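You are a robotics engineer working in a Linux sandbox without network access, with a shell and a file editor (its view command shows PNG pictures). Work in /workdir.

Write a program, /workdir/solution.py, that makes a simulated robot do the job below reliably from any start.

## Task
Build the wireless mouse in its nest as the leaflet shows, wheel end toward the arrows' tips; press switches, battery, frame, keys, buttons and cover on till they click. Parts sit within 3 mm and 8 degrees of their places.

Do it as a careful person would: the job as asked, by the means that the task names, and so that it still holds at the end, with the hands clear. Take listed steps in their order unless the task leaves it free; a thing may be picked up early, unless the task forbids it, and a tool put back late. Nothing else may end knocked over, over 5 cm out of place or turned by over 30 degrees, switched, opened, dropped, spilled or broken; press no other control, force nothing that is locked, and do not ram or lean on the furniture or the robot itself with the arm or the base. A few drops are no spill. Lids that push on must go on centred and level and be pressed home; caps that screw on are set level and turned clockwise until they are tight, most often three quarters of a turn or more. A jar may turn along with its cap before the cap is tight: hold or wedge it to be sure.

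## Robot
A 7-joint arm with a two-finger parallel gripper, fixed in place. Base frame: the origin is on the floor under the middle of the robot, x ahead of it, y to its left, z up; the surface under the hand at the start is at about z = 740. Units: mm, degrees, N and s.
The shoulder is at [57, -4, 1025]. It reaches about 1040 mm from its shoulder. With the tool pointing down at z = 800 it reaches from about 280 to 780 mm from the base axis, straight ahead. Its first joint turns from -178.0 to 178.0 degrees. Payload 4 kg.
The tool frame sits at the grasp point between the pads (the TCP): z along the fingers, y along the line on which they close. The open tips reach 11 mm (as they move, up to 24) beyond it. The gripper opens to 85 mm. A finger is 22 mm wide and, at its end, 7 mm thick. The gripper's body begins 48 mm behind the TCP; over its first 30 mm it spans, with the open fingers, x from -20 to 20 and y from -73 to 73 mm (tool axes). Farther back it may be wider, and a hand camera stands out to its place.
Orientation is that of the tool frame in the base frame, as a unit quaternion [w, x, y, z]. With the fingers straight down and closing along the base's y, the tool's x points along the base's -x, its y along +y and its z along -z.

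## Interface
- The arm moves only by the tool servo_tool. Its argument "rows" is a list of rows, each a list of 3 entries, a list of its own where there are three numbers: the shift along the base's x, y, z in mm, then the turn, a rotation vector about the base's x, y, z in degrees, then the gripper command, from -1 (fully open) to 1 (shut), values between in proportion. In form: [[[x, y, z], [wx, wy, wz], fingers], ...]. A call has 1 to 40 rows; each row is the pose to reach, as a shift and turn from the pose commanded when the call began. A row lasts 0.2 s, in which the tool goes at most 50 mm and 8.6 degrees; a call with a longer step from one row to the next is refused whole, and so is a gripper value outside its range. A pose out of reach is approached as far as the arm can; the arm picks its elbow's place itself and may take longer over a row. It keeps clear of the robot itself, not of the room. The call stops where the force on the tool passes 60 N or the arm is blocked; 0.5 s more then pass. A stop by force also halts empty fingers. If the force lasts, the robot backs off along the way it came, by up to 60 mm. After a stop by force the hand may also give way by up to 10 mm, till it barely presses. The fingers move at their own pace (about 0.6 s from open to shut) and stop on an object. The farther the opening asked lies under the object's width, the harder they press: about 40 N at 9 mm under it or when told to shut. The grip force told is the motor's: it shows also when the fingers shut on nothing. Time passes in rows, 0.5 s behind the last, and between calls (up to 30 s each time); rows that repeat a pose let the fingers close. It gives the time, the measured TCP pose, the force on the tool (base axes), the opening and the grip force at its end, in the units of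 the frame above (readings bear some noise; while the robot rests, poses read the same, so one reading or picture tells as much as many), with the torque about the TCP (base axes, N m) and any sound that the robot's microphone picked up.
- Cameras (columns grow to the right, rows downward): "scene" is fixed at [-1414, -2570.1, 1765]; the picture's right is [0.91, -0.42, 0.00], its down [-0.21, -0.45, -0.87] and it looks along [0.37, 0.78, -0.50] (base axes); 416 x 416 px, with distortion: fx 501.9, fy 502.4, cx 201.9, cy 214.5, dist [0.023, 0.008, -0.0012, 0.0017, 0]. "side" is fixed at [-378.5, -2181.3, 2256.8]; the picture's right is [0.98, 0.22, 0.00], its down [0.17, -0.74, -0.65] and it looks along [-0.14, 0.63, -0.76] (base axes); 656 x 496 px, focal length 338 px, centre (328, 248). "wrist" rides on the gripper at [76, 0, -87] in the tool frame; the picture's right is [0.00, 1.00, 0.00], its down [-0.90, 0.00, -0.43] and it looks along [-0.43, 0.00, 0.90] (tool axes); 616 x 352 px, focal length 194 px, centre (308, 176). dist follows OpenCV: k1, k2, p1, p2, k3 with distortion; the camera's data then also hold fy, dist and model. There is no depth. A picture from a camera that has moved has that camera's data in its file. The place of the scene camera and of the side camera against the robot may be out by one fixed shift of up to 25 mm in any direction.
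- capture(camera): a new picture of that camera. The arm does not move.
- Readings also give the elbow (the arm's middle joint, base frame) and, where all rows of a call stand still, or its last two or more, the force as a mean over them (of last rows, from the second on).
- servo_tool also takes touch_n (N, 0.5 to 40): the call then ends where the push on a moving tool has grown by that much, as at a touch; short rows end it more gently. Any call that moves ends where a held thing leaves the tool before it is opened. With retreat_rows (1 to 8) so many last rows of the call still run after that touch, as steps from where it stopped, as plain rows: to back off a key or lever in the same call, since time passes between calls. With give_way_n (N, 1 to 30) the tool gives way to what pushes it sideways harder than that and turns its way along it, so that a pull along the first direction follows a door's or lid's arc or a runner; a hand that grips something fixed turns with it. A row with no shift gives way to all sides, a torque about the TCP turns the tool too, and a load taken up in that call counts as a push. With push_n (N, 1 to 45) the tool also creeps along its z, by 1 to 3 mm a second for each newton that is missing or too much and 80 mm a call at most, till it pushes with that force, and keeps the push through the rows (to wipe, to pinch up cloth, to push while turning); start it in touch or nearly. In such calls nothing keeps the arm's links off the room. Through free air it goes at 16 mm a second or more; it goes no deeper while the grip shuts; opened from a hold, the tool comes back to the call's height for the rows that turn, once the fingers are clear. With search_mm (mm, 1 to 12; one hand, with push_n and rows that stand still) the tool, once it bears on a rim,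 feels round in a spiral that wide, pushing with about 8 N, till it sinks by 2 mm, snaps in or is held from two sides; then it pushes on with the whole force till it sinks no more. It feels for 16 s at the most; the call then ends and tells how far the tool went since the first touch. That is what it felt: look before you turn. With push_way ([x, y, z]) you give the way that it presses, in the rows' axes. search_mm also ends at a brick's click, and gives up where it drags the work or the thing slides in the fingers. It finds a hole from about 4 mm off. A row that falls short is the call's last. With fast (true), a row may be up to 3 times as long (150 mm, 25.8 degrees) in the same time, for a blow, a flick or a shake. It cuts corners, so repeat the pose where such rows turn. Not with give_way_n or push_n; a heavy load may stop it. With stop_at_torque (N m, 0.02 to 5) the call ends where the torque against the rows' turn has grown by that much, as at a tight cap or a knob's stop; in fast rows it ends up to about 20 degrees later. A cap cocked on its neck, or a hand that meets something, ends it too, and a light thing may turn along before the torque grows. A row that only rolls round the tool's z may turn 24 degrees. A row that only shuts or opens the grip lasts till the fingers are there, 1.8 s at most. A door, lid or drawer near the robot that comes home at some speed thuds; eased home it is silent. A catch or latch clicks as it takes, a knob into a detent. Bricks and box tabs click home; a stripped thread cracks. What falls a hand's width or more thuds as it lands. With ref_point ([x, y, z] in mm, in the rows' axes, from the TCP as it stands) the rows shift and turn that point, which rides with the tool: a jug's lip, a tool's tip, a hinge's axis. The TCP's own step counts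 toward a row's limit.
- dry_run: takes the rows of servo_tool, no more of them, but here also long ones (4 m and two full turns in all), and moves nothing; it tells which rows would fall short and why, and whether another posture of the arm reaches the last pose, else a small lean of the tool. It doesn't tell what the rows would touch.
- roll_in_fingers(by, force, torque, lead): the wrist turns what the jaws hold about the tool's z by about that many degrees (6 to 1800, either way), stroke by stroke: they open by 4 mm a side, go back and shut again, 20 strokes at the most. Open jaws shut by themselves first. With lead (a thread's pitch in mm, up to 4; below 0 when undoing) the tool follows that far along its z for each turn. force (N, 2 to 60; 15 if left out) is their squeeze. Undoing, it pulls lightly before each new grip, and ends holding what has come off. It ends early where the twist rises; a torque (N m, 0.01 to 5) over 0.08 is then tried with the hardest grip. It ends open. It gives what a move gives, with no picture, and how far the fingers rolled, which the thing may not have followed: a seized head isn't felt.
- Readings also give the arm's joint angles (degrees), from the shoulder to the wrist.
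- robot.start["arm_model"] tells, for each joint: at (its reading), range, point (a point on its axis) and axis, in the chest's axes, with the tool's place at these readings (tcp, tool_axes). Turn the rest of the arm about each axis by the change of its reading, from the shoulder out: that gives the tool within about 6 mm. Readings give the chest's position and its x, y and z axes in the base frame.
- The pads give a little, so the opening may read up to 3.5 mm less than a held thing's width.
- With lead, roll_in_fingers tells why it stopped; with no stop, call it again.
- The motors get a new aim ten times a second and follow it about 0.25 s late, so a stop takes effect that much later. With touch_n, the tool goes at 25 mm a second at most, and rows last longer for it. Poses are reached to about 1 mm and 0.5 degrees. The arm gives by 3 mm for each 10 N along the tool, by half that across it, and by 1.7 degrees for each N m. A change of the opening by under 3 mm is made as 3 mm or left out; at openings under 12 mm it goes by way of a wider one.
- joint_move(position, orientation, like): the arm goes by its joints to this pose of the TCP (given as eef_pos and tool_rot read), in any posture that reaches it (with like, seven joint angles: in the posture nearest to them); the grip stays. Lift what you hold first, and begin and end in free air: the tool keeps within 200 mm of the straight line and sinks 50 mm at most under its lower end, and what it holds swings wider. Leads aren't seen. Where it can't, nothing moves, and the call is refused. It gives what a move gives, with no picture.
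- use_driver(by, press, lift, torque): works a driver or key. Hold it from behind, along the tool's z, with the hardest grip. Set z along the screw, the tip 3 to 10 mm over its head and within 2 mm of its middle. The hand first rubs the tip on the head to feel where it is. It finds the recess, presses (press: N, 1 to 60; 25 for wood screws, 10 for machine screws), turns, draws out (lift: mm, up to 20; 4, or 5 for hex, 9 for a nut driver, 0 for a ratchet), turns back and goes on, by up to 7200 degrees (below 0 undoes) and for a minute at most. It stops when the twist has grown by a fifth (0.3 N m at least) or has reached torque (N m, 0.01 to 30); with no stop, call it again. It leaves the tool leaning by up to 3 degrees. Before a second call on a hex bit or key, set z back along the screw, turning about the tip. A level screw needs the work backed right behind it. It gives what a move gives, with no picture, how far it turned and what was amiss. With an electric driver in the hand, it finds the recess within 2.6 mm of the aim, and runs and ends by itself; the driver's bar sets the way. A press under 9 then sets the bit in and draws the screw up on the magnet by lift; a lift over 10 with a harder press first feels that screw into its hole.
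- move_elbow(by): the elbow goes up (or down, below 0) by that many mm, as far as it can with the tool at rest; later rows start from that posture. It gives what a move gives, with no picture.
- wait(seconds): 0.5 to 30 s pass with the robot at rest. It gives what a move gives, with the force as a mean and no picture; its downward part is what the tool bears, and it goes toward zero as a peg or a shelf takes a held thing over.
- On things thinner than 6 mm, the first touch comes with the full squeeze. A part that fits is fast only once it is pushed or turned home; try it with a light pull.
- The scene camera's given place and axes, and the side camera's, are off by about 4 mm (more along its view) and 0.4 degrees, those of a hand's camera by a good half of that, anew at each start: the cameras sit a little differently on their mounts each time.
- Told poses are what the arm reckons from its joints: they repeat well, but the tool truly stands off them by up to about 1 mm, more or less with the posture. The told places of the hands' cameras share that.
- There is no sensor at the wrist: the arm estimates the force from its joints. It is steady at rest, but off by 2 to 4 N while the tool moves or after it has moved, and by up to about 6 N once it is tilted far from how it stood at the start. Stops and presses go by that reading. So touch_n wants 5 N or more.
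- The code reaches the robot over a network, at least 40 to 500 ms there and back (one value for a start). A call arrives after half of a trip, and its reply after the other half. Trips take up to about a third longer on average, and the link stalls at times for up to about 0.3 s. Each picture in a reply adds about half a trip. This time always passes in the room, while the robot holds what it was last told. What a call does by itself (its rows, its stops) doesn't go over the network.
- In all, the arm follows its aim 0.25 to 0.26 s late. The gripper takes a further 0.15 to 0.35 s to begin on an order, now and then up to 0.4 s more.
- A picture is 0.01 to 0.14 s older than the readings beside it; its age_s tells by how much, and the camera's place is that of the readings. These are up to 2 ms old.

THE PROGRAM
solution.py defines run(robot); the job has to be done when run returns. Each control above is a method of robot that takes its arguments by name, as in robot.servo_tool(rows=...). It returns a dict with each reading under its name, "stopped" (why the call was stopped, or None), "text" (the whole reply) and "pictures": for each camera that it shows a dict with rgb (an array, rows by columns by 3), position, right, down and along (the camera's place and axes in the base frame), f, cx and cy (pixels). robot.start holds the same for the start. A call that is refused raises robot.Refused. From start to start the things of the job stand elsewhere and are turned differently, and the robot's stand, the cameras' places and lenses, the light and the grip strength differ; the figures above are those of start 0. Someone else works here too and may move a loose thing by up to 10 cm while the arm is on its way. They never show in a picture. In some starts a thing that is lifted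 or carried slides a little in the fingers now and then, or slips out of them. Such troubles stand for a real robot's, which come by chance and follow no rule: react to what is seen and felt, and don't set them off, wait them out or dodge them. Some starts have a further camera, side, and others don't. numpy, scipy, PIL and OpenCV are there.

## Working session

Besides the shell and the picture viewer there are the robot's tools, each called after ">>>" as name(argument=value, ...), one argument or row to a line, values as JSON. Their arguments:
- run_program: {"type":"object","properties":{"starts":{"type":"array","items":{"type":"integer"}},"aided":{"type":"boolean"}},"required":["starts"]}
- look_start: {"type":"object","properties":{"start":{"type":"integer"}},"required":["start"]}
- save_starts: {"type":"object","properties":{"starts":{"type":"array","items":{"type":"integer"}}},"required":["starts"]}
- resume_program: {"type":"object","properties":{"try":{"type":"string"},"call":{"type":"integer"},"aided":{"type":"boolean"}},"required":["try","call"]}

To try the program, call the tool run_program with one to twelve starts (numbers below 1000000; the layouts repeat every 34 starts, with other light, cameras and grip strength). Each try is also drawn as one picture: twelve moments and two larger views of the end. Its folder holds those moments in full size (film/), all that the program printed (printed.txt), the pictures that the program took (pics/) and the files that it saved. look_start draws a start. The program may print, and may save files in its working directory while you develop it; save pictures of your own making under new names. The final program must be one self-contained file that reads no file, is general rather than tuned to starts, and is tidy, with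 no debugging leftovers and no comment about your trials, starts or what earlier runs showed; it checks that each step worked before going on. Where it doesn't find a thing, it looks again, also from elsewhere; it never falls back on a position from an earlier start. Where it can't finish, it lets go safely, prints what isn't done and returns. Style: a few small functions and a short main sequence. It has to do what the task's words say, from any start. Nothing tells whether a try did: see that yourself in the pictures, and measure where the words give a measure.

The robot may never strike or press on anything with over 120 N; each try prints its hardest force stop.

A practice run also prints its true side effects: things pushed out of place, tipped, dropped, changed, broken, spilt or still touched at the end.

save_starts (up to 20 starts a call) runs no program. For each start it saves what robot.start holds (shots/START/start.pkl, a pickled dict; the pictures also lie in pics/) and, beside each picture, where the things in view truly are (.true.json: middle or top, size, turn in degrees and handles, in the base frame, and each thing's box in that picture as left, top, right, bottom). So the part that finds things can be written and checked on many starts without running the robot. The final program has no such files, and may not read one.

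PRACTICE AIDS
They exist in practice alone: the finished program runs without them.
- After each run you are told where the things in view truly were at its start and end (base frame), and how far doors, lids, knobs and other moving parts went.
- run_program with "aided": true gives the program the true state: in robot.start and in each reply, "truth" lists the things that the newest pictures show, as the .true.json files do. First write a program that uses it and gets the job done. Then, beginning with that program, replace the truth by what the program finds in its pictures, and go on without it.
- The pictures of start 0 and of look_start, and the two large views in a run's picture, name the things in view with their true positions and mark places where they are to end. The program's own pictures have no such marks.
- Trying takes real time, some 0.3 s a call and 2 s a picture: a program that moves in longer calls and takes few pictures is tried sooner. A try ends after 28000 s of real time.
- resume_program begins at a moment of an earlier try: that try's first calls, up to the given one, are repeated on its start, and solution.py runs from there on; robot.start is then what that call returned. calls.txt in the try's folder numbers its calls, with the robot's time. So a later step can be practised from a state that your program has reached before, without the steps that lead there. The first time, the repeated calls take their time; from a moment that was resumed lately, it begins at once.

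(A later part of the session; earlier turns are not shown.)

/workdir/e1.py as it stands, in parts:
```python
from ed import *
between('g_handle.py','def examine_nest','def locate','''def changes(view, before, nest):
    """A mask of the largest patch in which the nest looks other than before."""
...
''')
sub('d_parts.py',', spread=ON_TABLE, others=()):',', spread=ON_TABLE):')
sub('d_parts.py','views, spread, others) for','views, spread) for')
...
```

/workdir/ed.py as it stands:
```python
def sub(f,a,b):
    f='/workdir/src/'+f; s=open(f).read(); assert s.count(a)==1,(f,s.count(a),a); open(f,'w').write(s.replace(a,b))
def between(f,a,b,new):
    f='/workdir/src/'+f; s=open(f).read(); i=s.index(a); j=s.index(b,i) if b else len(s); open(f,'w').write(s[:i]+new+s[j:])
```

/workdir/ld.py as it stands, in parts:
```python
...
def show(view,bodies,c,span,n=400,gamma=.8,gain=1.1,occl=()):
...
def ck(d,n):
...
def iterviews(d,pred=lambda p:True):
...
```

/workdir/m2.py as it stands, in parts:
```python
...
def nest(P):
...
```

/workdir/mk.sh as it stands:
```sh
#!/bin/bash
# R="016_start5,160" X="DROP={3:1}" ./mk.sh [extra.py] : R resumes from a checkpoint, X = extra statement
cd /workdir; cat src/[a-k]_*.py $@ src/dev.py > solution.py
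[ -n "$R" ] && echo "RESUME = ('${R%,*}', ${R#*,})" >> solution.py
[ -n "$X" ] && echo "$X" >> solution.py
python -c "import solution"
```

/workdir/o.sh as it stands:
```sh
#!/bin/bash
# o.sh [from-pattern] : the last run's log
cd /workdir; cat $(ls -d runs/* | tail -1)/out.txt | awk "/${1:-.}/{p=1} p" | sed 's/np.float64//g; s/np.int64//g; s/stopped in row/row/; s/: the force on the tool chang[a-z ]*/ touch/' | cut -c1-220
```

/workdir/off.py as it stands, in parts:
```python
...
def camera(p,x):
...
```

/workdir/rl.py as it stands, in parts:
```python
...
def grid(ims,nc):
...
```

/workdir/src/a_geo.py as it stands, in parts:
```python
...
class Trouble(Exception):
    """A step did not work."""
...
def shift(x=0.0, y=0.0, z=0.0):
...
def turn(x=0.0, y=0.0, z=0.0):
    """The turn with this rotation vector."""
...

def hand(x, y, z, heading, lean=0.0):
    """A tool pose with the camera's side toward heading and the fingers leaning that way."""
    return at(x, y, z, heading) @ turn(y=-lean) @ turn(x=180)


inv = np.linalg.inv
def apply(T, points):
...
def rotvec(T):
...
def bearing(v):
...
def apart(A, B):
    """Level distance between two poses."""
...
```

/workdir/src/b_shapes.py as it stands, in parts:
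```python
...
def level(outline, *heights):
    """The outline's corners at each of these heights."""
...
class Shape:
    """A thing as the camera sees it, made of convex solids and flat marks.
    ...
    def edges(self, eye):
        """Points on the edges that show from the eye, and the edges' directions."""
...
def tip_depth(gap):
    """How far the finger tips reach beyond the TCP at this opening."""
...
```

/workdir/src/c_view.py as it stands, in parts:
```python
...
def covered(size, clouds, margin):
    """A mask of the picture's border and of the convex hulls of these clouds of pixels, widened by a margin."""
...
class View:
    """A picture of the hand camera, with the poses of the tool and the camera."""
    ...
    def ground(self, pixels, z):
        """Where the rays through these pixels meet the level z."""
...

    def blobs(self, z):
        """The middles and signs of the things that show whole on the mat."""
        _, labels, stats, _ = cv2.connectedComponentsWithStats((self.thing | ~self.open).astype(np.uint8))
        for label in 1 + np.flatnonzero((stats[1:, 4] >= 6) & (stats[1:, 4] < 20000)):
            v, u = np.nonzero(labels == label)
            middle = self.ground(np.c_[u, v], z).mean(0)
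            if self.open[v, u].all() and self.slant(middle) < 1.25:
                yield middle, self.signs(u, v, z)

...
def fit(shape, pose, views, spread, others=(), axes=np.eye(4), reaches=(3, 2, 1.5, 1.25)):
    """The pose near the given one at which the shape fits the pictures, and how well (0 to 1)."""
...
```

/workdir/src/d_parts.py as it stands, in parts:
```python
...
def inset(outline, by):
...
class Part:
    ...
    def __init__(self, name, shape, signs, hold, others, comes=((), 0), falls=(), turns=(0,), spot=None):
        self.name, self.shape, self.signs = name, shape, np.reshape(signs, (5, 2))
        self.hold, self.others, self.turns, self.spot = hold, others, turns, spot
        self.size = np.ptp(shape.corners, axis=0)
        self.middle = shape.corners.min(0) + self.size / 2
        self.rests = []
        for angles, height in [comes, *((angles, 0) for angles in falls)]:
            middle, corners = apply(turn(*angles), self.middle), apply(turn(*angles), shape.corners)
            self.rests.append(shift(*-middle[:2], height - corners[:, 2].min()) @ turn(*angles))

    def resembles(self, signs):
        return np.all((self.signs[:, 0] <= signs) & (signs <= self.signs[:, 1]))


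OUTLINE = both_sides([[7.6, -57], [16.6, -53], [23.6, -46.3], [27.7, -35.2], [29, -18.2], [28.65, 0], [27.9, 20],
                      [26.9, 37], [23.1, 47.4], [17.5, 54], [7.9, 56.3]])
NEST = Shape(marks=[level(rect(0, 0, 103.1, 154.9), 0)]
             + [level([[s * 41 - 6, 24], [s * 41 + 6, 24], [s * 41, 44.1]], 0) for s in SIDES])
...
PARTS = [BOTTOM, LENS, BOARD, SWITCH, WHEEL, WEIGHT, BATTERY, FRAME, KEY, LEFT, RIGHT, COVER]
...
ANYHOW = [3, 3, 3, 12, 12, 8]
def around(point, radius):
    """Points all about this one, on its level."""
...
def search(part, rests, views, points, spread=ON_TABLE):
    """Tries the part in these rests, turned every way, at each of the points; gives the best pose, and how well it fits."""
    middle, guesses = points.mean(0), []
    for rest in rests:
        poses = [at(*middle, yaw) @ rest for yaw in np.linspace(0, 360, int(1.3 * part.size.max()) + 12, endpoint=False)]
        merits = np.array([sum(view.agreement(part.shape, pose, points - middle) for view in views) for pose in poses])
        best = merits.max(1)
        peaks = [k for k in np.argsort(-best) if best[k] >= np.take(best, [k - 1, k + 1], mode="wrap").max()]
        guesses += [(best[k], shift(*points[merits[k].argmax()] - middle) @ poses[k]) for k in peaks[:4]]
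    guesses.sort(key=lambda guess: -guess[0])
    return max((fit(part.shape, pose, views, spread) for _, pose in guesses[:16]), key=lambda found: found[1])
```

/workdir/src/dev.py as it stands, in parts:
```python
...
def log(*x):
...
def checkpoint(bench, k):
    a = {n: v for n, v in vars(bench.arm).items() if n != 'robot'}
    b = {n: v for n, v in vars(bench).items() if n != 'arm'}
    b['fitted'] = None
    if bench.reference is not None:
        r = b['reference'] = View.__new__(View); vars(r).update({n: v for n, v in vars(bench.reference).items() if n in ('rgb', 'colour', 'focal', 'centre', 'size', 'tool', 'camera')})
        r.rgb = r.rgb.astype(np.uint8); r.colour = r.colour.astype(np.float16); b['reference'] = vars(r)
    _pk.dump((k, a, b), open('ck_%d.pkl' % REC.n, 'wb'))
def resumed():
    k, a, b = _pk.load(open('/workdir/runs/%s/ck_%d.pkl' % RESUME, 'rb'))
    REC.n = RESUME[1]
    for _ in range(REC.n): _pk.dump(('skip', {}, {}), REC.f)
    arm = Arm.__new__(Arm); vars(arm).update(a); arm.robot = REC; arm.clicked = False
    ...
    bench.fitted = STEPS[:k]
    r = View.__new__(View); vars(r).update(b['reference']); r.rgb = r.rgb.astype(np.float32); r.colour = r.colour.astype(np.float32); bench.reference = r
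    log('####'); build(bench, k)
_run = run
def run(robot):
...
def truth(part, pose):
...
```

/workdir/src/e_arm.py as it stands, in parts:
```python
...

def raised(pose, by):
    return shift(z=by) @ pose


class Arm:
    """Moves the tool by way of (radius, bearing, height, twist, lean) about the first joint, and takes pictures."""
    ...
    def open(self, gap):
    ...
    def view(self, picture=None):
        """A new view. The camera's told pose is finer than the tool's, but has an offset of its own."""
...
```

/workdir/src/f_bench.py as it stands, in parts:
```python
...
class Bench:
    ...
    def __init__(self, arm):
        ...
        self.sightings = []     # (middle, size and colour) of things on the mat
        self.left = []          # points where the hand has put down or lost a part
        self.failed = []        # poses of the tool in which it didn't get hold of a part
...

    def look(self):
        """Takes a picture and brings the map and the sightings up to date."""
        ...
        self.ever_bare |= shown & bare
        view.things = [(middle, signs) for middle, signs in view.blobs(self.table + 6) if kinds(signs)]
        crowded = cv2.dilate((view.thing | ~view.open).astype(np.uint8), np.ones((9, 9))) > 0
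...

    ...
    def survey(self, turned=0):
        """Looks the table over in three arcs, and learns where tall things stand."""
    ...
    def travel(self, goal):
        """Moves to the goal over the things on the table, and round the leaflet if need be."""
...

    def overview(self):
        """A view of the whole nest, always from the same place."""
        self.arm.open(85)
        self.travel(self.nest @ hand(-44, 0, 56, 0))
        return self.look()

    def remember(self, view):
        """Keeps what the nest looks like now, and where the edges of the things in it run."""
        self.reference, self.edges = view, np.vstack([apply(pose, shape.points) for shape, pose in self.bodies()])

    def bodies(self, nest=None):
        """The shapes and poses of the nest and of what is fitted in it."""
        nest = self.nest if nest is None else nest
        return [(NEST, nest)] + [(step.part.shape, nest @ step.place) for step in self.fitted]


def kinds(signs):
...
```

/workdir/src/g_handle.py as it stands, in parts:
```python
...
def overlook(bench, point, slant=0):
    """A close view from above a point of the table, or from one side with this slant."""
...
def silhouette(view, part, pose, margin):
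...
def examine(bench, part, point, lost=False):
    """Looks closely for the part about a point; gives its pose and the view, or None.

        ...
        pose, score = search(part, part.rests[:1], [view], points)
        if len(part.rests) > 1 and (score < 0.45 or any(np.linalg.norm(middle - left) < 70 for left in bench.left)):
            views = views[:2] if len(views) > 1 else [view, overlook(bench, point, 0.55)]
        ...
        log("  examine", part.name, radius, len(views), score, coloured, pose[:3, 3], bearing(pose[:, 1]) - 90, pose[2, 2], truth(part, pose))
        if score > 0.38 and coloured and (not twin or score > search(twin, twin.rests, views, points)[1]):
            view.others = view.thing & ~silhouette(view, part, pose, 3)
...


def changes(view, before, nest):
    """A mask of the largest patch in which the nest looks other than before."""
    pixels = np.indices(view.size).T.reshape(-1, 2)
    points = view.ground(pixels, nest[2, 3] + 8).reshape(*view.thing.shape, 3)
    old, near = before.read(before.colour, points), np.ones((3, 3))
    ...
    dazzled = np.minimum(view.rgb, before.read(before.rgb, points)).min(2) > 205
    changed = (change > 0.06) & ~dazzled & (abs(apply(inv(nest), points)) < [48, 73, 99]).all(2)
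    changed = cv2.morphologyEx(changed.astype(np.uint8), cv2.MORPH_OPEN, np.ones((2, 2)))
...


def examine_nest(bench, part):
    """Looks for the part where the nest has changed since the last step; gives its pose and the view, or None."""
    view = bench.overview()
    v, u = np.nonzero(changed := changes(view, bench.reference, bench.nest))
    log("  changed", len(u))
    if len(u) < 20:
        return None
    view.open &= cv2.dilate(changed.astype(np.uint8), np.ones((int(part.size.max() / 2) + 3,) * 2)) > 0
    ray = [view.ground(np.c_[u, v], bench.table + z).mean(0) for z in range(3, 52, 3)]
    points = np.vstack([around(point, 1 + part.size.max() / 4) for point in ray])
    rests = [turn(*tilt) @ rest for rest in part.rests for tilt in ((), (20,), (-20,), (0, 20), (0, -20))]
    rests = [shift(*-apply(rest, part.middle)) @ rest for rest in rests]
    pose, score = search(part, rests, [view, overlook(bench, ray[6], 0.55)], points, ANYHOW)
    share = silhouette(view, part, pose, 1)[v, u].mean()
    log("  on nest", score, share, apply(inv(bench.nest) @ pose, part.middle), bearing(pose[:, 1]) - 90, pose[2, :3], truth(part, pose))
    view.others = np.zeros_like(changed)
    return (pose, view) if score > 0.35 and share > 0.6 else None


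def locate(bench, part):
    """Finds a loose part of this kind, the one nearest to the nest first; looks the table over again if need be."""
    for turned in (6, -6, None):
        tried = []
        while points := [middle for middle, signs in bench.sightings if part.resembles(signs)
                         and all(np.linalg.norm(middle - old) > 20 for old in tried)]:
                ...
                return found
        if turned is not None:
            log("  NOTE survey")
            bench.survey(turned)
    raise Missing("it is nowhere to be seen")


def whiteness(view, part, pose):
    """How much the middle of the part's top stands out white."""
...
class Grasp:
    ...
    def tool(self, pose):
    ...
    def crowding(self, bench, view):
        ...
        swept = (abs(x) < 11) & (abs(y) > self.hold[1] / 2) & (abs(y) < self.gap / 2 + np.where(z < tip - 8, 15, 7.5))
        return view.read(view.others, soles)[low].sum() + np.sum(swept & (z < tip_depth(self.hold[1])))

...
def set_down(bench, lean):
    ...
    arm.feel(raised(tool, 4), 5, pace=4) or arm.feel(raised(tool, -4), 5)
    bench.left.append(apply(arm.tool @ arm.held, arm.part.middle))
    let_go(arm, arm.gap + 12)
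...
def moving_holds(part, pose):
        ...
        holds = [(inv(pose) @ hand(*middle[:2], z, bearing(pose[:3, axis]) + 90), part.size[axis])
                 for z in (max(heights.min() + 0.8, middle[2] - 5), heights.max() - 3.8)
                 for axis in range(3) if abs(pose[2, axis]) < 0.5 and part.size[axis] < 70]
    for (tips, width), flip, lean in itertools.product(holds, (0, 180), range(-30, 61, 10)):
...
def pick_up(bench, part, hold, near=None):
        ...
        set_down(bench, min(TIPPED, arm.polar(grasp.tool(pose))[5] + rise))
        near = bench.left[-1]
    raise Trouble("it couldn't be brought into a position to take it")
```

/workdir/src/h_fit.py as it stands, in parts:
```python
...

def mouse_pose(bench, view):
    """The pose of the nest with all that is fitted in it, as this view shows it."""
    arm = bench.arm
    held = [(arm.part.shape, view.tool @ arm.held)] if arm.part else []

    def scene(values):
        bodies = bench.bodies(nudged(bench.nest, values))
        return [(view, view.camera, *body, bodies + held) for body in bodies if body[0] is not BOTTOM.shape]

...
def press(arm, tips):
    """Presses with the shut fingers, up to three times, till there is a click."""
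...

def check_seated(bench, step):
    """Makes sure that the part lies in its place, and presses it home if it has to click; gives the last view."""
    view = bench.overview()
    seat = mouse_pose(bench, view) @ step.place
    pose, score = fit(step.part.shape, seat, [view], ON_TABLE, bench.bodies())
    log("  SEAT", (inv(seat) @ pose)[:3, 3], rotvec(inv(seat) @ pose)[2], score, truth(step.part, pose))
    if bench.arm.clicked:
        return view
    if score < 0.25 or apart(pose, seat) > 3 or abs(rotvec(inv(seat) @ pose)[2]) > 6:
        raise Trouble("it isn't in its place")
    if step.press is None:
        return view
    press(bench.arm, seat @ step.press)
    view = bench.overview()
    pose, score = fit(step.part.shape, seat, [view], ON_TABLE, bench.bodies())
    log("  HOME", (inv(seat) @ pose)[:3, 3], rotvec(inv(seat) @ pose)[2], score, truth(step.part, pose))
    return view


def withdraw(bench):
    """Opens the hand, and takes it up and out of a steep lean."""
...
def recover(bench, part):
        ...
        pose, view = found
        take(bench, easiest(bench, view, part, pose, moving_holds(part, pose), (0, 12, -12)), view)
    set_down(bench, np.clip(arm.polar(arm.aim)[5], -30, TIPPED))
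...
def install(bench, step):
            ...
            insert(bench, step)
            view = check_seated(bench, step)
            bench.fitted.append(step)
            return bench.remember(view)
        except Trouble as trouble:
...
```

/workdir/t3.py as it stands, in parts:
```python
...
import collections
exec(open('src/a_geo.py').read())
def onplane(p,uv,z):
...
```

View /workdir/v/a.png

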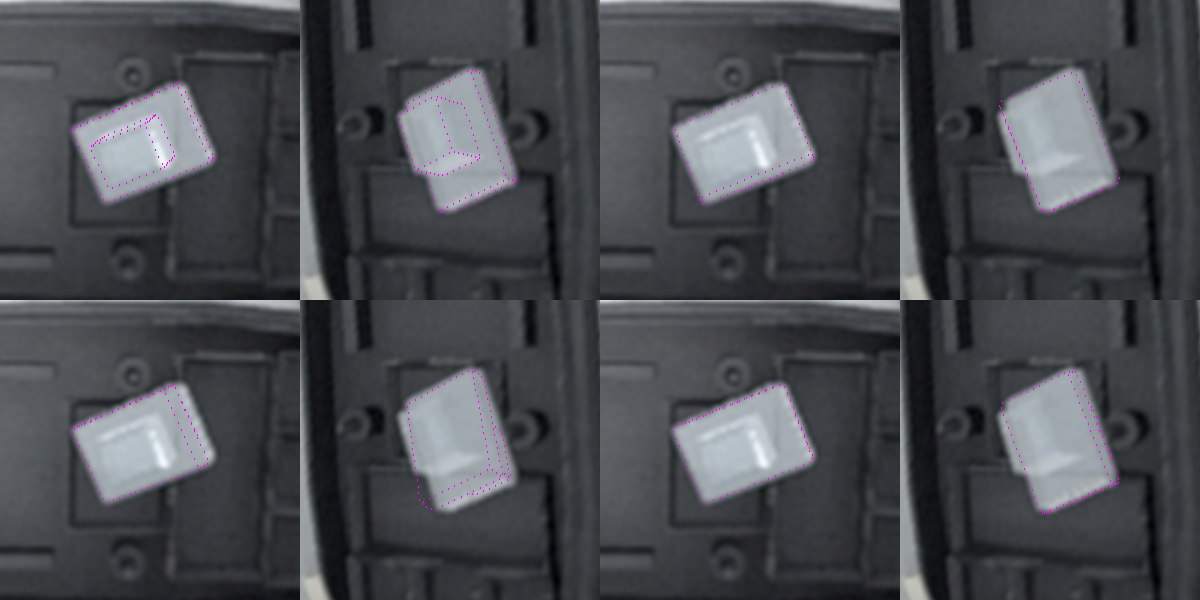

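```bash
cd /workdir && python - <<'E'
from ed import *
between('d_parts.py','        self.rests = []','    def resembles','''        self.rests = [raised(self.resting(turn(*comes[0])), comes[1]), *(self.resting(turn(*angles)) for angles in falls)]

    def resting(self, pose):
        """The pose, shifted so that the part's middle is over the origin and its lowest corner at zero."""
        return shift(*-apply(pose, self.middle)[:2], -apply(pose, self.shape.corners)[:, 2].min()) @ pose

''')
sub('e_arm.py','''def raised(pose, by):
    return shift(z=by) @ pose


''','')
sub('a_geo.py','''def hand(x''','''def raised(pose, by):
    return shift(z=by) @ pose


def hand(x''')
sub('d_parts.py','''    return max((fit(part.shape, pose, views, spread) for _, pose in guesses[:16]), key=lambda found: found[1])
''','''
    def explained(found):
        return (found[1] - 0.15) * sum(len(part.shape.edges(apply(inv(found[0]), view.camera[:3, 3]))[0]) for view in views) ** 0.7

    return max((fit(part.shape, pose, views, spread) for _, pose in guesses[:24]), key=explained)
''')
between('g_handle.py','    ray = [view','    share =','''    ray = [view.ground(np.c_[u, v], bench.nest[2, 3] + z + 5).mean(0) - [0, 0, 5] for z in range(1, 40, 3)]
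    points = np.vstack([around(point, 2 + part.size.max() / 4) for point in ray])
    rests = [part.resting(turn(*tilt) @ rest) for rest in part.rests for tilt in ((), (20,), (-20,), (0, 20), (0, -20))]
    pose, score = search(part, rests, [view, overlook(bench, ray[3], 0.55)], points, ANYHOW)
''')
E
X="DROP={k:1 for k in (1,3,4,6,7,8,10,12,14,16)}" R="029_start2,84" ./mk.sh
```

```text
(no output)
```

>>> resume_program(
  try="029_start2",
  call=84,
  aided=true,
)

```text
start 2: the program ran to its end; ended at 710 s after 204 calls; force stops 0; side effects: mouse bottom is still touched; picture: runs/030_start2/film.png
truly, at the start (base frame, mm): mouse bottom middle [105.0, 421.0, 749.0], turned -142.0 degrees; sensor lens middle [428.0, 511.0, 746.0], turned -40.0 degrees; brass weight middle [294.0, 280.0, 747.0], turned -45.0 degrees; brass weight middle [743.0, 326.0, 747.0], turned -92.0 degrees; brass weight middle [659.0, 73.0, 747.0], turned 65.0 degrees; micro switch middle [385.0, 489.0, 743.0], turned 136.0 degrees; battery pack middle [516.0, 324.0, 746.0], turned 132.0 degrees; mouse frame middle [612.0, 392.0, 748.0], turned 16.0 degrees; speed key middle [573.0, 514.0, 743.0], turned -27.0 degrees; speed key middle [611.0, 217.0, 743.0], turned -99.0 degrees; left mouse button middle [668.0, 263.0, 748.0], turned 76.0 degrees; right mouse button middle [559.0, 190.0, 748.0], turned 53.0 degrees; palm cover middle [510.0, 118.0, 748.0], turned 78.0 degrees; trackball board middle [763.0, 148.0, 757.0], turned -45.0 degrees; board rest middle [763.0, 148.0, 746.0], turned -45.0 degrees
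truly, at the end (base frame, mm): mouse bottom middle [462.0, 434.0, 759.0], turned -45.0 degrees; sensor lens middle [460.0, 432.0, 759.0], turned 135.0 degrees; mouse board middle [473.0, 445.0, 763.0], turned -45.0 degrees; brass weight middle [743.0, 326.0, 747.0], turned -92.0 degrees; micro switch middle [321.0, 554.0, 743.0], turned -143.0 degrees; micro switch middle [495.0, 467.0, 759.0], turned -90.0 degrees; battery pack middle [516.0, 324.0, 746.0], turned 132.0 degrees; mouse frame middle [612.0, 392.0, 748.0], turned 16.0 degrees; speed key middle [573.0, 514.0, 743.0], turned -27.0 degrees; left mouse button middle [668.0, 263.0, 748.0], turned 76.0 degrees; mouse leaflet middle [657.0, 623.0, 873.0], turned -43.0 degrees; board rest middle [246.0, 446.0, 746.0], turned -8.0 degrees; board rest middle [763.0, 148.0, 746.0], turned -45.0 degrees; red ball middle [837.0, 222.0, 765.0], turned -45.0 degrees; ball stand middle [837.0, 222.0, 744.0], turned -45.0 degrees
   install(bench, step)
    ~~~~~~~^^^^^^^^^^^^^
  File "solution.py", line 1212, in install
    raise Missing("gave up")
<run_path>.Missing: gave up
```

```bash
cd /workdir; ./o.sh | grep -E "==|TROUBLE|changed|on nest|SEAT|HOME|grasp|Error|line " | grep -v "skew 0 play 12 crowd 0" | cut -c1-190
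```

```text
== lens call 84
  TROUBLE 97 DROPPED t 232.6 in nest [-15.2  -25.86  80.43]
  changed 721
  on nest 0.61 0.93 [ -1.61 -21.9   11.24] -220.02 [0.04 0.42 0.91] T[ 0.  -0.6  0.4] y-0 t27 z[752.0, 770.0]
  SEAT [ 0.18 -0.04  0.  ] 1.12 0.67 T[ 0.6 -1.  -0.2] y-180 t0 z[752.0, 765.0]
== board call 138
  SEAT [ 0.14 -0.23  0.  ] 0.49 0.71 T[-0.4 -0.5  0.2] y0 t0 z[758.0, 767.0]
== switch call 159
  TROUBLE 198 DROPPED t 480.6 in nest [ 7.81 30.87 77.63]
  changed 241
  on nest 0.71 0.93 [ 0.55 47.03  8.64] -160.07 [ 0.  1. -0.] T[ 0.3 -0.4 -0.2] y-70 t90 z[752.0, 765.0]
  grasp skew 0 play 5 crowd 10 [644.03  41.25   0.  ] 7.0
  TROUBLE 209 the fingers met something t 506.3 in nest [-4.43 52.28 41.53]
  changed 250
  on nest 0.76 0.92 [-0.14 46.72  8.71] -176.69 [ 0.01  1.   -0.  ] T[ 0.6 -0.2 -0.1] y-87 t90 z[752.0, 765.0]
  grasp skew 0 play 5 crowd 10 [643.19 -47.59   0.  ] 5.9
  TROUBLE 220 the fingers met something t 534.5 in nest [ 4.69 51.79 41.53]
  changed 254
  on nest 0.72 0.9 [ 0.21 46.79  8.97] -237.36 [0. 1. 0.] T[ 0.9 -0.4  0.1] y-147 t90 z[752.0, 765.0]
  grasp skew 0 play 5 crowd 9 [643.12 130.96  -0.  ] 5.9
  TROUBLE 231 the fingers met something t 563.0 in nest [ 5.32 51.16 41.73]
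  changed 253
  on nest 0.77 0.92 [ 0.49 46.71  8.41] -126.04 [ 0.  1. -0.] T[ 0.  -0.6 -0.4] y-36 t90 z[752.0, 765.0]
  grasp skew 0 play 5 crowd 10 [ 643.71 -138.74   -0.  ] 7.0
  TROUBLE 244 the fingers met something t 598.7 in nest [-4.51 52.07 41.43]
  changed 246
  on nest 0.76 0.91 [ 0.16 46.54  9.  ] -176.03 [ 0.  1. -0.] T[ 0.7 -0.5  0.2] y-86 t90 z[752.0, 765.0]
  grasp skew 0 play 5 crowd 11 [637.17 -48.54  10.  ] 5.9
  TROUBLE 255 the fingers met something t 625.5 in nest [-0.61 45.64 42.13]
  changed 242
  on nest 0.78 0.92 [ 1.18 46.76  8.65] -228.88 [0. 1. 0.] T[ 0.6 -0.1 -0.2] y-138 t90 z[752.0, 765.0]
  grasp skew 0 play 5 crowd 11 [637.17  39.88  10.  ] 7.0
  TROUBLE 266 the fingers met something t 652.9 in nest [ 2.15 45.57 41.73]
  changed 241
  on nest 0.77 0.91 [-0.04 46.54  9.  ] -217.66 [-0.  1. -0.] T[ 0.5 -0.4  0.2] y-128 t90 z[752.0, 765.0]
  grasp skew -12 play 12 crowd 8 [643.66  28.06   0.  ] 7.0
  TROUBLE 277 the fingers met something t 680.4 in nest [-4.79 52.07 41.23]
  changed 247
  on nest 0.76 0.87 [ 0.08 46.81  8.92] 82.19 [ 0.    1.   -0.01] T[ 0.8 -0.3  0.1] y172 t90 z[752.0, 765.0]
  grasp skew 0 play 5 crowd 12 [638.58  43.08  -0.  ] 7.0
  TROUBLE 288 the fingers met something t 709.9 in nest [-0.19 47.19 41.33]
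  File "solution.py", line 1282, in run
  File "solution.py", line 1277, in resumed
  File "solution.py", line 1219, in build
  File "solution.py", line 1212, in install
```

```bash
cd /workdir && cat > t1.py <<'E'
from ld import *
d='029_start2'
k,a,b=ck(d,84); nest=b['nest']
V=list(iterviews(d,lambda p:34<=p['call']<=48))
print([(v.call,(inv(nest)@v.camera)[:3,3]) for v in V])
ims=[]
end=OUTLINE[abs(OUTLINE[:,1])>30]
for v in V[-6:]:
    S=[Shape(marks=[level(inset(OUTLINE,-8),17)]),Shape(marks=[level(inset(OUTLINE,-3),17)])]
    ims.append(show(v,[(s,nest) for s in S],apply(nest,[0,0,10]),170,n=440,gain=.9,gamma=1.2))
cv2.imwrite('v/a.png',grid(ims,3))
E
python t1.py
```

```text
[(35, array([ -2.19,  57.27, 165.5 ])), (37, array([ -2.51,  12.65, 133.6 ])), (39, array([-29.43,   3.9 , 141.31])), (41, array([-10.91, -47.74, 165.61])), (44, array([ -5.48, -18.25, 134.31])), (48, array([ 33.59,   0.26, 142.32]))]
```

View /workdir/v/a.png

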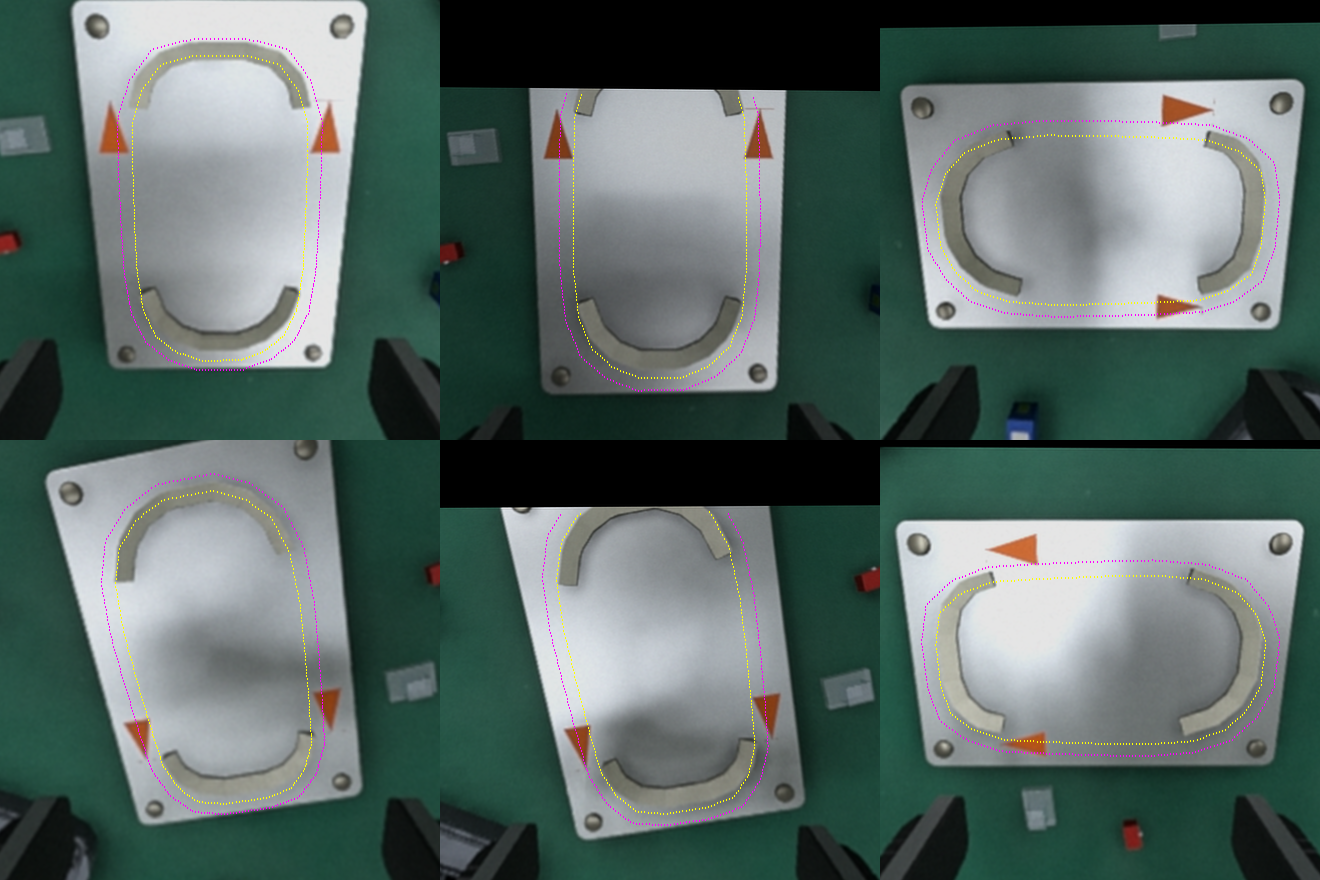

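```bash
cd /workdir && python - <<'E'
from ed import *
sub('g_handle.py','+ np.sum(swept & (z < tip_depth(self.hold[1])))','+ 10 * np.sum(swept & (z < tip_depth(self.hold[1]))) ** 0.5')
sub('h_fit.py','(0, 12, -12)), view)','range(-45, 46, 15)), view)')
E
X="DROP={k:1 for k in (1,3,4,6,7,8,10,12,14,16)}" R="030_start2,159" ./mk.sh
```

```text
(no output)
```

>>> resume_program(
  try="030_start2",
  call=159,
  aided=true,
)

```text
start 2: the program ran to its end; ended at 2006 s after 688 calls; force stops 0; side effects: none; picture: runs/031_start2/film.png
truly, at the start (base frame, mm): mouse bottom middle [105.0, 421.0, 749.0], turned -142.0 degrees; sensor lens middle [428.0, 511.0, 746.0], turned -40.0 degrees; brass weight middle [294.0, 280.0, 747.0], turned -45.0 degrees; brass weight middle [743.0, 326.0, 747.0], turned -92.0 degrees; brass weight middle [659.0, 73.0, 747.0], turned 65.0 degrees; micro switch middle [385.0, 489.0, 743.0], turned 136.0 degrees; battery pack middle [516.0, 324.0, 746.0], turned 132.0 degrees; mouse frame middle [612.0, 392.0, 748.0], turned 16.0 degrees; speed key middle [573.0, 514.0, 743.0], turned -27.0 degrees; speed key middle [611.0, 217.0, 743.0], turned -99.0 degrees; left mouse button middle [668.0, 263.0, 748.0], turned 76.0 degrees; right mouse button middle [559.0, 190.0, 748.0], turned 53.0 degrees; palm cover middle [510.0, 118.0, 748.0], turned 78.0 degrees; trackball board middle [763.0, 148.0, 757.0], turned -45.0 degrees; board rest middle [763.0, 148.0, 746.0], turned -45.0 degrees
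truly, at the end (base frame, mm): mouse bottom middle [463.0, 434.0, 759.0], turned -45.0 degrees; sensor lens middle [461.0, 432.0, 759.0], turned 135.0 degrees; mouse board middle [474.0, 445.0, 763.0], turned -46.0 degrees; scroll wheel middle [487.0, 458.0, 766.0], turned 45.0 degrees; brass weight middle [523.0, 411.0, 745.0], turned -137.0 degrees; micro switch middle [475.0, 469.0, 763.0], turned -45.0 degrees; micro switch middle [471.0, 442.0, 763.0], turned -46.0 degrees; mouse frame middle [612.0, 392.0, 748.0], turned 16.0 degrees; speed key middle [573.0, 514.0, 743.0], turned -27.0 degrees; left mouse button middle [668.0, 263.0, 748.0], turned 76.0 degrees; wheel stand middle [277.0, 623.0, 750.0], turned -33.0 degrees; board rest middle [246.0, 446.0, 746.0], turned -8.0 degrees
~~~^^^^^^^^^^^^^
  File "solution.py", line 855, in locate
    raise Missing("it is nowhere to be seen")
<run_path>.Missing: it is nowhere to be seen
```

```bash
cd /workdir; ./o.sh | grep -E "==|TROUBLE|changed|on nest|SEAT|HOME|grasp|Error|line " | grep -v "skew 0 play 12 crowd 0" | cut -c1-190
```

```text
== switch call 159
  TROUBLE 196 DROPPED t 478.6 in nest [ 21.28 -11.55  72.73]
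  changed 390
  on nest 0.74 0.79 [43.98 23.23  3.24] -70.8 [-1.   -0.02 -0.03] T[0.2 0.  0.4] y-180 t90 z[750.0, 756.0]
  SEAT [ 0.38 -0.45  0.  ] -0.21 0.88 T[ 0.3 -0.1 -0.9] y-0 t0 z[761.0, 768.0]
  HOME [ 0.62  0.04 -0.  ] -1.3 0.72 T[-0.1 -0.9  0.1] y-1 t0 z[760.0, 767.0]
== switch call 267
  TROUBLE 304 DROPPED t 737.8 in nest [-26.93 -34.64  76.63]
  changed 23
  on nest 0.56 1.0 [ 16.53 -17.26   9.56] -223.5 [-0.96  0.09 -0.27] T[ -8.9 -32.2  -3.3] y-179 t0 z[760.0, 767.0]
  TROUBLE 315 it has been moved t 765.2 in nest [ 14.64 -17.5   62.03]
  changed 37
  on nest 0.7 0.92 [16.42 32.95  6.74] -44.38 [-0.09 -0.04  1.  ] T[26.6  3.4 -6.1] y1 t0 z[760.0, 767.0]
  grasp skew 0 play 5 crowd 76.81 [625.32  91.14  55.27] 12.6
  TROUBLE 326 the fingers met something t 794.1 in nest [27.26 34.77 31.43]
  changed 123
  on nest 0.68 0.46 [-0.01 10.38 13.03] -45.92 [0.01 0.01 1.  ] T[-0.  -0.9  0.2] y-1 t0 z[760.0, 767.0]
  grasp skew 0 play 5 crowd 212.01 [594.49  87.49   0.  ] 12.6
  grasp skew -12 play 5 crowd 198.21 [593.54  75.64  10.  ] 12.6
  TROUBLE 342 it has been moved t 837.1 in nest [-2.77  2.01 43.83]
  changed 30
  on nest 0.56 1.0 [ 23.82 -16.48  16.12] -43.14 [-0.22 -0.09  0.97] T[ -2.2 -36.8   3.3] y2 t0 z[760.0, 767.0]
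  TROUBLE 355 the fingers missed it t 871.4 in nest [ 28.99 -15.58  39.43]
  changed 171
  on nest 0.49 0.45 [22.04 19.39 40.14] -226.96 [-0.94 -0.01 -0.34] T[ 21.9 -10.2  27.3] y178 t0 z[760.0, 767.0]
  grasp skew 0 play 5 crowd 222.12 [ 591.41 -175.16   -0.  ] 5.9
  grasp skew 0 play 5 crowd 178.07 [591.91   4.83  40.  ] 5.9
  TROUBLE 376 it has been moved t 926.7 in nest [-1.99  0.24 50.53]
  changed 207
  on nest 0.53 0.36 [25.28 18.03 42.22] -221.0 [-0.96  0.26  0.03] T[ 23.3 -13.4  29.4] y-176 t0 z[760.0, 767.0]
  SEAT [-0.68 -0.47  0.  ] -0.29 0.67 T[ 0.5  0.4 -0.9] y-1 t0 z[761.0, 768.0]
  HOME [-0.4   0.24 -0.  ] 0.37 0.62 T[ 0.1 -0.2  0.1] y-1 t0 z[760.0, 767.0]
== switch call 439
  SEAT [-0.21  1.6  -0.  ] 0.76 0.67 T[ 0.6  0.5 -0.9] y-179 t0 z[761.0, 768.0]
  HOME [0.35 0.93 0.  ] -0.17 0.83 T[ 0.5 -0.4  0.1] y180 t0 z[760.0, 767.0]
== wheel call 516
  TROUBLE 530 DROPPED t 1282.8 in nest [-16.83 -16.46  75.53]
  changed 676
  on nest 0.45 0.91 [-15.17 -36.57  17.6 ] -51.54 [-0.07  0.38  0.92] T[-1.   0.6 -1.2] y-94 t88 z[754.0, 783.0]
  SEAT [-0.14  1.21  0.  ] 3.34 0.4 T[0.2 0.3 0.5] y-88 t90 z[750.0, 782.0]
== weight call 569
  TROUBLE 581 DROPPED t 1400.4 in nest [ 9.16 18.92 82.93]
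  changed 73
  on nest 0.52 0.48 [13.78 33.05  8.89] -137.61 [-1.   -0.07 -0.07] T[-27.2  36.3  14.1] y-1 t90 z[739.0, 751.0]
  SEAT [0.57 0.48 0.  ] 0.09 0.61 T[ 1.  -0.4  0.5] y145 t0 z[752.0, 766.0]
== weight call 626
  TROUBLE 642 DROPPED t 1527.9 in nest [-20.24   0.37  81.53]
  changed 376
  on nest 0.57 0.7 [-16.13  -3.53   7.12] 45.55 [-0.99 -0.01 -0.1 ] T[-3.3 -1.4 -7.7] y2 t93 z[759.0, 772.0]
  grasp skew 15 play 5 crowd 34.64 [591.09 -77.91 -20.  ] 13.8
  TROUBLE 653 the fingers met something t 1556.6 in nest [-13.52  -1.25  43.23]
  changed 379
  on nest 0.55 0.74 [-15.94  -3.28   7.34] -137.91 [-0.93 -0.34  0.1 ] T[-2.9 -1.3 -7.5] y179 t94 z[759.0, 771.0]
  grasp skew 15 play 5 crowd 34.64 [590.32 100.67  10.  ] 13.8
  TROUBLE 664 the fingers met something t 1584.8 in nest [-14.37  -1.68  42.53]
  changed 390
  on nest 0.55 0.82 [-12.29   0.62  18.64] -222.67 [-0.95 -0.04 -0.31] T[ 2.4 -1.2  3.8] y94 t94 z[759.0, 772.0]
  TROUBLE 677 the fingers missed it t 1618.5 in nest [-12.25   7.23  46.33]
  changed 382
  on nest 0.56 0.81 [-14.15   0.4   14.93] -41.33 [-0.93 -0.36 -0.01] T[0.9 0.  0.1] y-84 t94 z[759.0, 772.0]
  TROUBLE 689 the fingers missed it t 1650.0 in nest [-14.23  -0.55  43.93]
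  changed 337
  on nest 0.54 0.86 [-13.49   0.5   16.06] -226.37 [-0.96 -0.29 -0.03] T[ 1.5 -1.4  1.2] y90 t87 z[758.0, 771.0]
  TROUBLE 701 the fingers missed it t 1681.2 in nest [-12.96   9.21  43.83]
  changed 365
  on nest 0.71 0.84 [-18.78  -0.19  15.46] -224.81 [-0.98  0.03 -0.21] T[ 0.2 -0.1  0.6] y90 t84 z[759.0, 772.0]
  TROUBLE 713 the fingers missed it t 1711.5 in nest [-17.7    7.72  44.43]
  changed 336
  on nest 0.7 0.94 [-18.37  -0.26  15.6 ] -224.41 [-0.94 -0.34 -0.02] T[ 0.5 -0.5  0.8] y91 t88 z[759.0, 771.0]
  TROUBLE 725 the fingers missed it t 1743.1 in nest [-16.77  -1.68  43.83]
  changed 353
  on nest 0.69 0.88 [-18.34  -0.19  13.75] -225.48 [-0.94 -0.34 -0.03] T[-0.5 -0.4 -1.1] y90 t86 z[758.0, 771.0]
  SEAT [0.73 0.36 0.  ] -0.84 0.62 T[ 0.7 -0.3  0.5] y-69 t0 z[752.0, 766.0]
== weight call 786
  File "solution.py", line 1282, in run
  File "solution.py", line 1277, in resumed
  File "solution.py", line 1219, in build
  File "solution.py", line 1204, in install
  File "solution.py", line 1050, in pick_up
  File "solution.py", line 855, in locate
```

```bash
cd /workdir && cat > e1.py <<'E'
from ed import *
between('g_handle.py','def examine_nest','def locate','''def examine_nest(bench, part):
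    """Looks for the part where the nest has changed since the last step; gives its pose and a view, or None."""
    views = bench.overview()
    masks = [changes(view, before, bench.nest) for view, before in zip(views, bench.reference)]
    log("  changed", [mask.sum() for mask in masks])
    if min(mask.sum() for mask in masks) < 50:
        return None
    rays = np.array([[view.ground(np.argwhere(mask)[:, ::-1], bench.nest[2, 3] + z).mean(0) for z in range(3, 50)]
                     for view, mask in zip(views, masks)])
    middle = rays[:, np.linalg.norm(rays[0] - rays[1], axis=1).argmin()].mean(0)
    feet = np.unique(np.maximum(middle[2] - np.arange(0, 8 + part.size[2], 2.5), bench.nest[2, 3]))
    points = np.vstack([around(np.r_[middle[:2], z], 2 + part.size.max() / 4) for z in feet])
    for view, mask in zip(views, masks):
        view.open &= cv2.dilate(mask.astype(np.uint8), np.ones((int(part.size.max() / 2) + 3,) * 2)) > 0
        view.others = np.zeros_like(mask)
    rests = [part.resting(turn(*tilt) @ rest) for rest in part.rests for tilt in ((), (20,), (-20,), (0, 20), (0, -20))]
    pose, score = search(part, rests, views, points, ANYHOW)
    outlines = np.array([silhouette(view, part, pose, 0) & view.open for view in views])
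    overlap = (outlines & masks).sum() / (outlines | masks).sum()
    log("  on nest", score, overlap, apply(inv(bench.nest), middle), apply(inv(bench.nest) @ pose, part.middle), bearing(pose[:, 1]) - 90, pose[2, :3], truth(part, pose))
    return (pose, views[0]) if score > 0.3 and overlap > 0.35 else None


''')
between('f_bench.py','    def overview','    def bodies','''    def overview(self):
        """Two views of the whole nest, always from the same places."""
        self.arm.open(85)
        return [self.travel(self.nest @ hand(-44, y, 56, 0)) or self.look() for y in (-55, 20)]

    def remember(self, views):
        """Keeps what the nest looks like now, and where the edges of the things in it run."""
        self.reference, self.edges = views, np.vstack([apply(pose, shape.points) for shape, pose in self.bodies()])

    def on_nest(self, points):
        return (abs(apply(inv(self.nest), points))[..., :2] < [50, 76]).all(-1)

''')
sub('g_handle.py','def changes(view, before, nest):','def changes(bench, view, before):')
sub('g_handle.py','changes(view, before, bench.nest)','changes(bench, view, before)')
sub('g_handle.py','view.ground(pixels, nest[2, 3] + 8)','view.ground(pixels, bench.nest[2, 3] + 4)')
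sub('g_handle.py','(abs(apply(inv(nest), points)) < [48, 73, 99]).all(2)','bench.on_nest(points)')
sub('g_handle.py','if score > 0.38 and coloured and (','if score > 0.38 and coloured and not bench.on_nest(pose[:3, 3]) and (')
sub('g_handle.py','''                 for z in (max(heights.min() + 0.8, middle[2] - 5), heights.max() - 3.8)
''','''                 for z in (max(heights.min() + 0.8, middle[2] - 5), heights.max() - 3.8 if part.spot else middle[2] - 1.5)
''')
sub('h_fit.py','def mouse_pose(bench, view):','def mouse_pose(bench, *views):')
sub('h_fit.py','as this view shows it','as these views show it')
sub('h_fit.py','[(arm.part.shape, view.tool @ arm.held)]','[(arm.part.shape, views[0].tool @ arm.held)]')
sub('h_fit.py','bodies + held) for body in bodies','bodies + held) for view in views for body in bodies')
between('h_fit.py','def check_seated','def withdraw','''def check_seated(bench, step):
    """Makes sure that the part lies in its place, and presses it home if it has to click; gives the last views."""
    views = bench.overview()
    seat = mouse_pose(bench, *views) @ step.place
    pose, score = fit(step.part.shape, seat, views, [3, 3, 2, 0.01, 0.01, 8], bench.bodies())
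    log("  SEAT", (inv(seat) @ pose)[:3, 3], rotvec(inv(seat) @ pose)[2], score, truth(step.part, pose))
    if bench.arm.clicked:
        return views
    if score < 0.25 or apart(pose, seat) > 3 or abs(rotvec(inv(seat) @ pose)[2]) > 6:
        raise Trouble("it isn't in its place")
    if step.press is None:
        return views
    press(bench.arm, seat @ step.press)
    views = bench.overview()
    pose, score = fit(step.part.shape, seat, views, [3, 3, 2, 0.01, 0.01, 8], bench.bodies())
    log("  HOME", (inv(seat) @ pose)[:3, 3], rotvec(inv(seat) @ pose)[2], score, truth(step.part, pose))
    return views


''')
sub('h_fit.py','''            view = check_seated(bench, step)
            bench.fitted.append(step)
            return bench.remember(view)''','''            views = check_seated(bench, step)
            bench.fitted.append(step)
            return bench.remember(views)''')
# the nest is cut out of the blobs
sub('c_view.py','''    def blobs(self, z):
        """The middles and signs of the things that show whole on the mat."""
        _, labels, stats, _ = cv2.connectedComponentsWithStats((self.thing | ~self.open).astype(np.uint8))''','''    def blobs(self, z, known):
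        """The middles and signs of the things that show whole on the mat, but for the hulls of these clouds of points."""
        things = self.thing & ~covered(self.thing.shape, map(self.project, known), 1)
        _, labels, stats, _ = cv2.connectedComponentsWithStats((things | ~self.open).astype(np.uint8))''')
sub('f_bench.py','''        view.things = [(middle, signs) for middle, signs in view.blobs(self.table + 6) if kinds(signs)]''','''        nest = [] if self.edges is None else [np.r_[self.edges, apply(self.nest, NEST.corners - [0, 0, 10])]]
        view.things = [(middle, signs) for middle, signs in view.blobs(self.table + 6, nest) if kinds(signs)]''')
between('dev.py',"    if bench.reference is not None:","    _pk.dump((k, a, b)","""    b['reference'] = [{n: (v.astype(np.float16) if n in ('rgb', 'colour') else v) for n, v in vars(r).items() if n in ('rgb', 'colour', 'focal', 'centre', 'size', 'tool', 'camera')} for r in bench.reference]
""")
between('dev.py',"    r = View.__new__(View); vars(r).update(b[","    log('####')","""    if isinstance(b['reference'], list):
        bench.reference = [View.__new__(View) for _ in range(2)]
        for r, o in zip(bench.reference, b['reference']): vars(r).update(o); r.rgb = r.rgb.astype(np.float32); r.colour = r.colour.astype(np.float32)
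    else: bench.remember(bench.overview())
""")
E
python e1.py; grep -n "def covered" -A8 src/c_view.py; grep -n "def recover" -A16 src/h_fit.py
```

```text
9:def covered(size, clouds, margin):
10-    """A mask of the picture's border and of the convex hulls of these clouds of pixels, widened by a margin."""
11-    mask = np.zeros(size, np.uint8)
12-    for pixels in clouds:
13-        cv2.fillConvexPoly(mask, cv2.convexHull(np.rint(pixels).astype(np.int32)), 1)
14-    return cv2.dilate(mask, np.ones((2 * margin + 1,) * 2), borderValue=1) > 0
15-
16-
17-class View:
120:def recover(bench, part):
121-    """After a mishap: sees to it that the part is on the table, and gives the point about which it should be."""
122-    arm = bench.arm
123-    if arm.part:
124-        arm.go(raised(arm.aim, 20), pace=8)
125-    else:
126-        bench.left.append(np.r_[arm.tool[:2, 3], bench.table])
127-        withdraw(bench)
128-        if not (found := examine_nest(bench, part)):
129-            return bench.left[-1]
130-        pose, view = found
131-        take(bench, easiest(bench, view, part, pose, moving_holds(part, pose), range(-45, 46, 15)), view)
132-    set_down(bench, np.clip(arm.polar(arm.aim)[5], -30, TIPPED))
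133-    return bench.left[-1]
134-
135-
136-def install(bench, step):
```

```bash
cd /workdir && python - <<'E'
from ed import *
sub('f_bench.py','self.left = []          # points where the hand has put down or lost a part','self.left = []          # (part, point) where the hand has put one down or lost one')
sub('g_handle.py','''        if len(part.rests) > 1 and (score < 0.45 or any(np.linalg.norm(middle - left) < 70 for left in bench.left)):''',
'''        disturbed = any(kind is part and np.linalg.norm(middle - left) < 110 for kind, left in bench.left)
        if len(part.rests) > 1 and (score < 0.45 or disturbed):''')
sub('g_handle.py','bench.left.append(apply(arm.tool @ arm.held, arm.part.middle))','bench.left.append((arm.part, apply(arm.tool @ arm.held, arm.part.middle)))')
sub('g_handle.py','near = bench.left[-1]','near = bench.left[-1][1]')
sub('g_handle.py','''        if turned is not None:
            log("  NOTE survey")
            bench.survey(turned)
''','''        if turned is not None:
            log("  NOTE survey")
            bench.survey(turned)
    for kind, point in bench.left:
        if kind is part and (found := examine(bench, part, point, lost=True)):
            return found
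''')
sub('h_fit.py','bench.left.append(np.r_[arm.tool[:2, 3], bench.table])','bench.left.append((part, np.r_[arm.tool[:2, 3], bench.table]))')
sub('h_fit.py','''            return bench.left[-1]
''','''            return bench.left[-1][1]
''')
sub('h_fit.py','''    return bench.left[-1]
''','''    return bench.left[-1][1]
''')
sub('dev.py',"    log('####')","    bench.left = [l for l in bench.left if isinstance(l, tuple)]; bench.left = [(PARTS[[p.name for p in PARTS].index(n)], l) for n, l in bench.left]\n    log('####')")
sub('dev.py',"    b['fitted'] = None\n","    b['fitted'] = None; b['left'] = [(p.name, l) for p, l in bench.left]\n")
E
X="DROP={k:1 for k in (7,8,10,11,12,13,14,15,16)}" R="031_start2,569" ./mk.sh
```

```text
(no output)
```

>>> resume_program(
  try="031_start2",
  call=569,
  aided=true,
)

```text
start 2: the program ran to its end; ended at 3015 s after 706 calls; force stops 1, the hardest at 60 N; side effects: none; picture: runs/032_start2/film.png
truly, at the start (base frame, mm): mouse bottom middle [105.0, 421.0, 749.0], turned -142.0 degrees; sensor lens middle [428.0, 511.0, 746.0], turned -40.0 degrees; brass weight middle [294.0, 280.0, 747.0], turned -45.0 degrees; brass weight middle [743.0, 326.0, 747.0], turned -92.0 degrees; brass weight middle [659.0, 73.0, 747.0], turned 65.0 degrees; micro switch middle [385.0, 489.0, 743.0], turned 136.0 degrees; battery pack middle [516.0, 324.0, 746.0], turned 132.0 degrees; mouse frame middle [612.0, 392.0, 748.0], turned 16.0 degrees; speed key middle [573.0, 514.0, 743.0], turned -27.0 degrees; speed key middle [611.0, 217.0, 743.0], turned -99.0 degrees; left mouse button middle [668.0, 263.0, 748.0], turned 76.0 degrees; right mouse button middle [559.0, 190.0, 748.0], turned 53.0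 degrees; palm cover middle [510.0, 118.0, 748.0], turned 78.0 degrees; trackball board middle [763.0, 148.0, 757.0], turned -45.0 degrees; board rest middle [763.0, 148.0, 746.0], turned -45.0 degrees
truly, at the end (base frame, mm): mouse bottom middle [463.0, 435.0, 759.0], turned -45.0 degrees; scroll wheel middle [367.0, 497.0, 749.0], turned 66.0 degrees; brass weight middle [427.0, 418.0, 759.0], turned -36.0 degrees; brass weight middle [437.0, 409.0, 759.0], turned -78.0 degrees; brass weight middle [447.0, 399.0, 759.0], turned 5.0 degrees; battery pack middle [448.0, 420.0, 759.0], turned 135.0 degrees; mouse frame middle [463.0, 435.0, 766.0], turned -45.0 degrees; speed key middle [472.0, 444.0, 778.0], turned -45.0 degrees; speed key middle [464.0, 436.0, 778.0], turned 135.0 degrees; left mouse button middle [432.0, 517.0, 741.0], turned 125.0 degrees; right mouse button middle [559.0, 190.0, 748.0], turned 53.0 degrees; palm cover middle [510.0, 118.0, 748.0], turned 78.0 degrees; board rest middle [246.0, 446.0, 746.0], turned -8.0 degrees; wheel stand middle [278.0, 623.0, 750.0], turned -33.0 degrees; mouse leaflet middle [657.0, 623.0, 873.0], turned -43.0 degrees; board rest middle [763.0, 148.0, 746.0], turned -45.0 degrees
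~~~^^^^^^^^^^^^^
  File "solution.py", line 868, in locate
    raise Missing("it is nowhere to be seen")
<run_path>.Missing: it is nowhere to be seen
```

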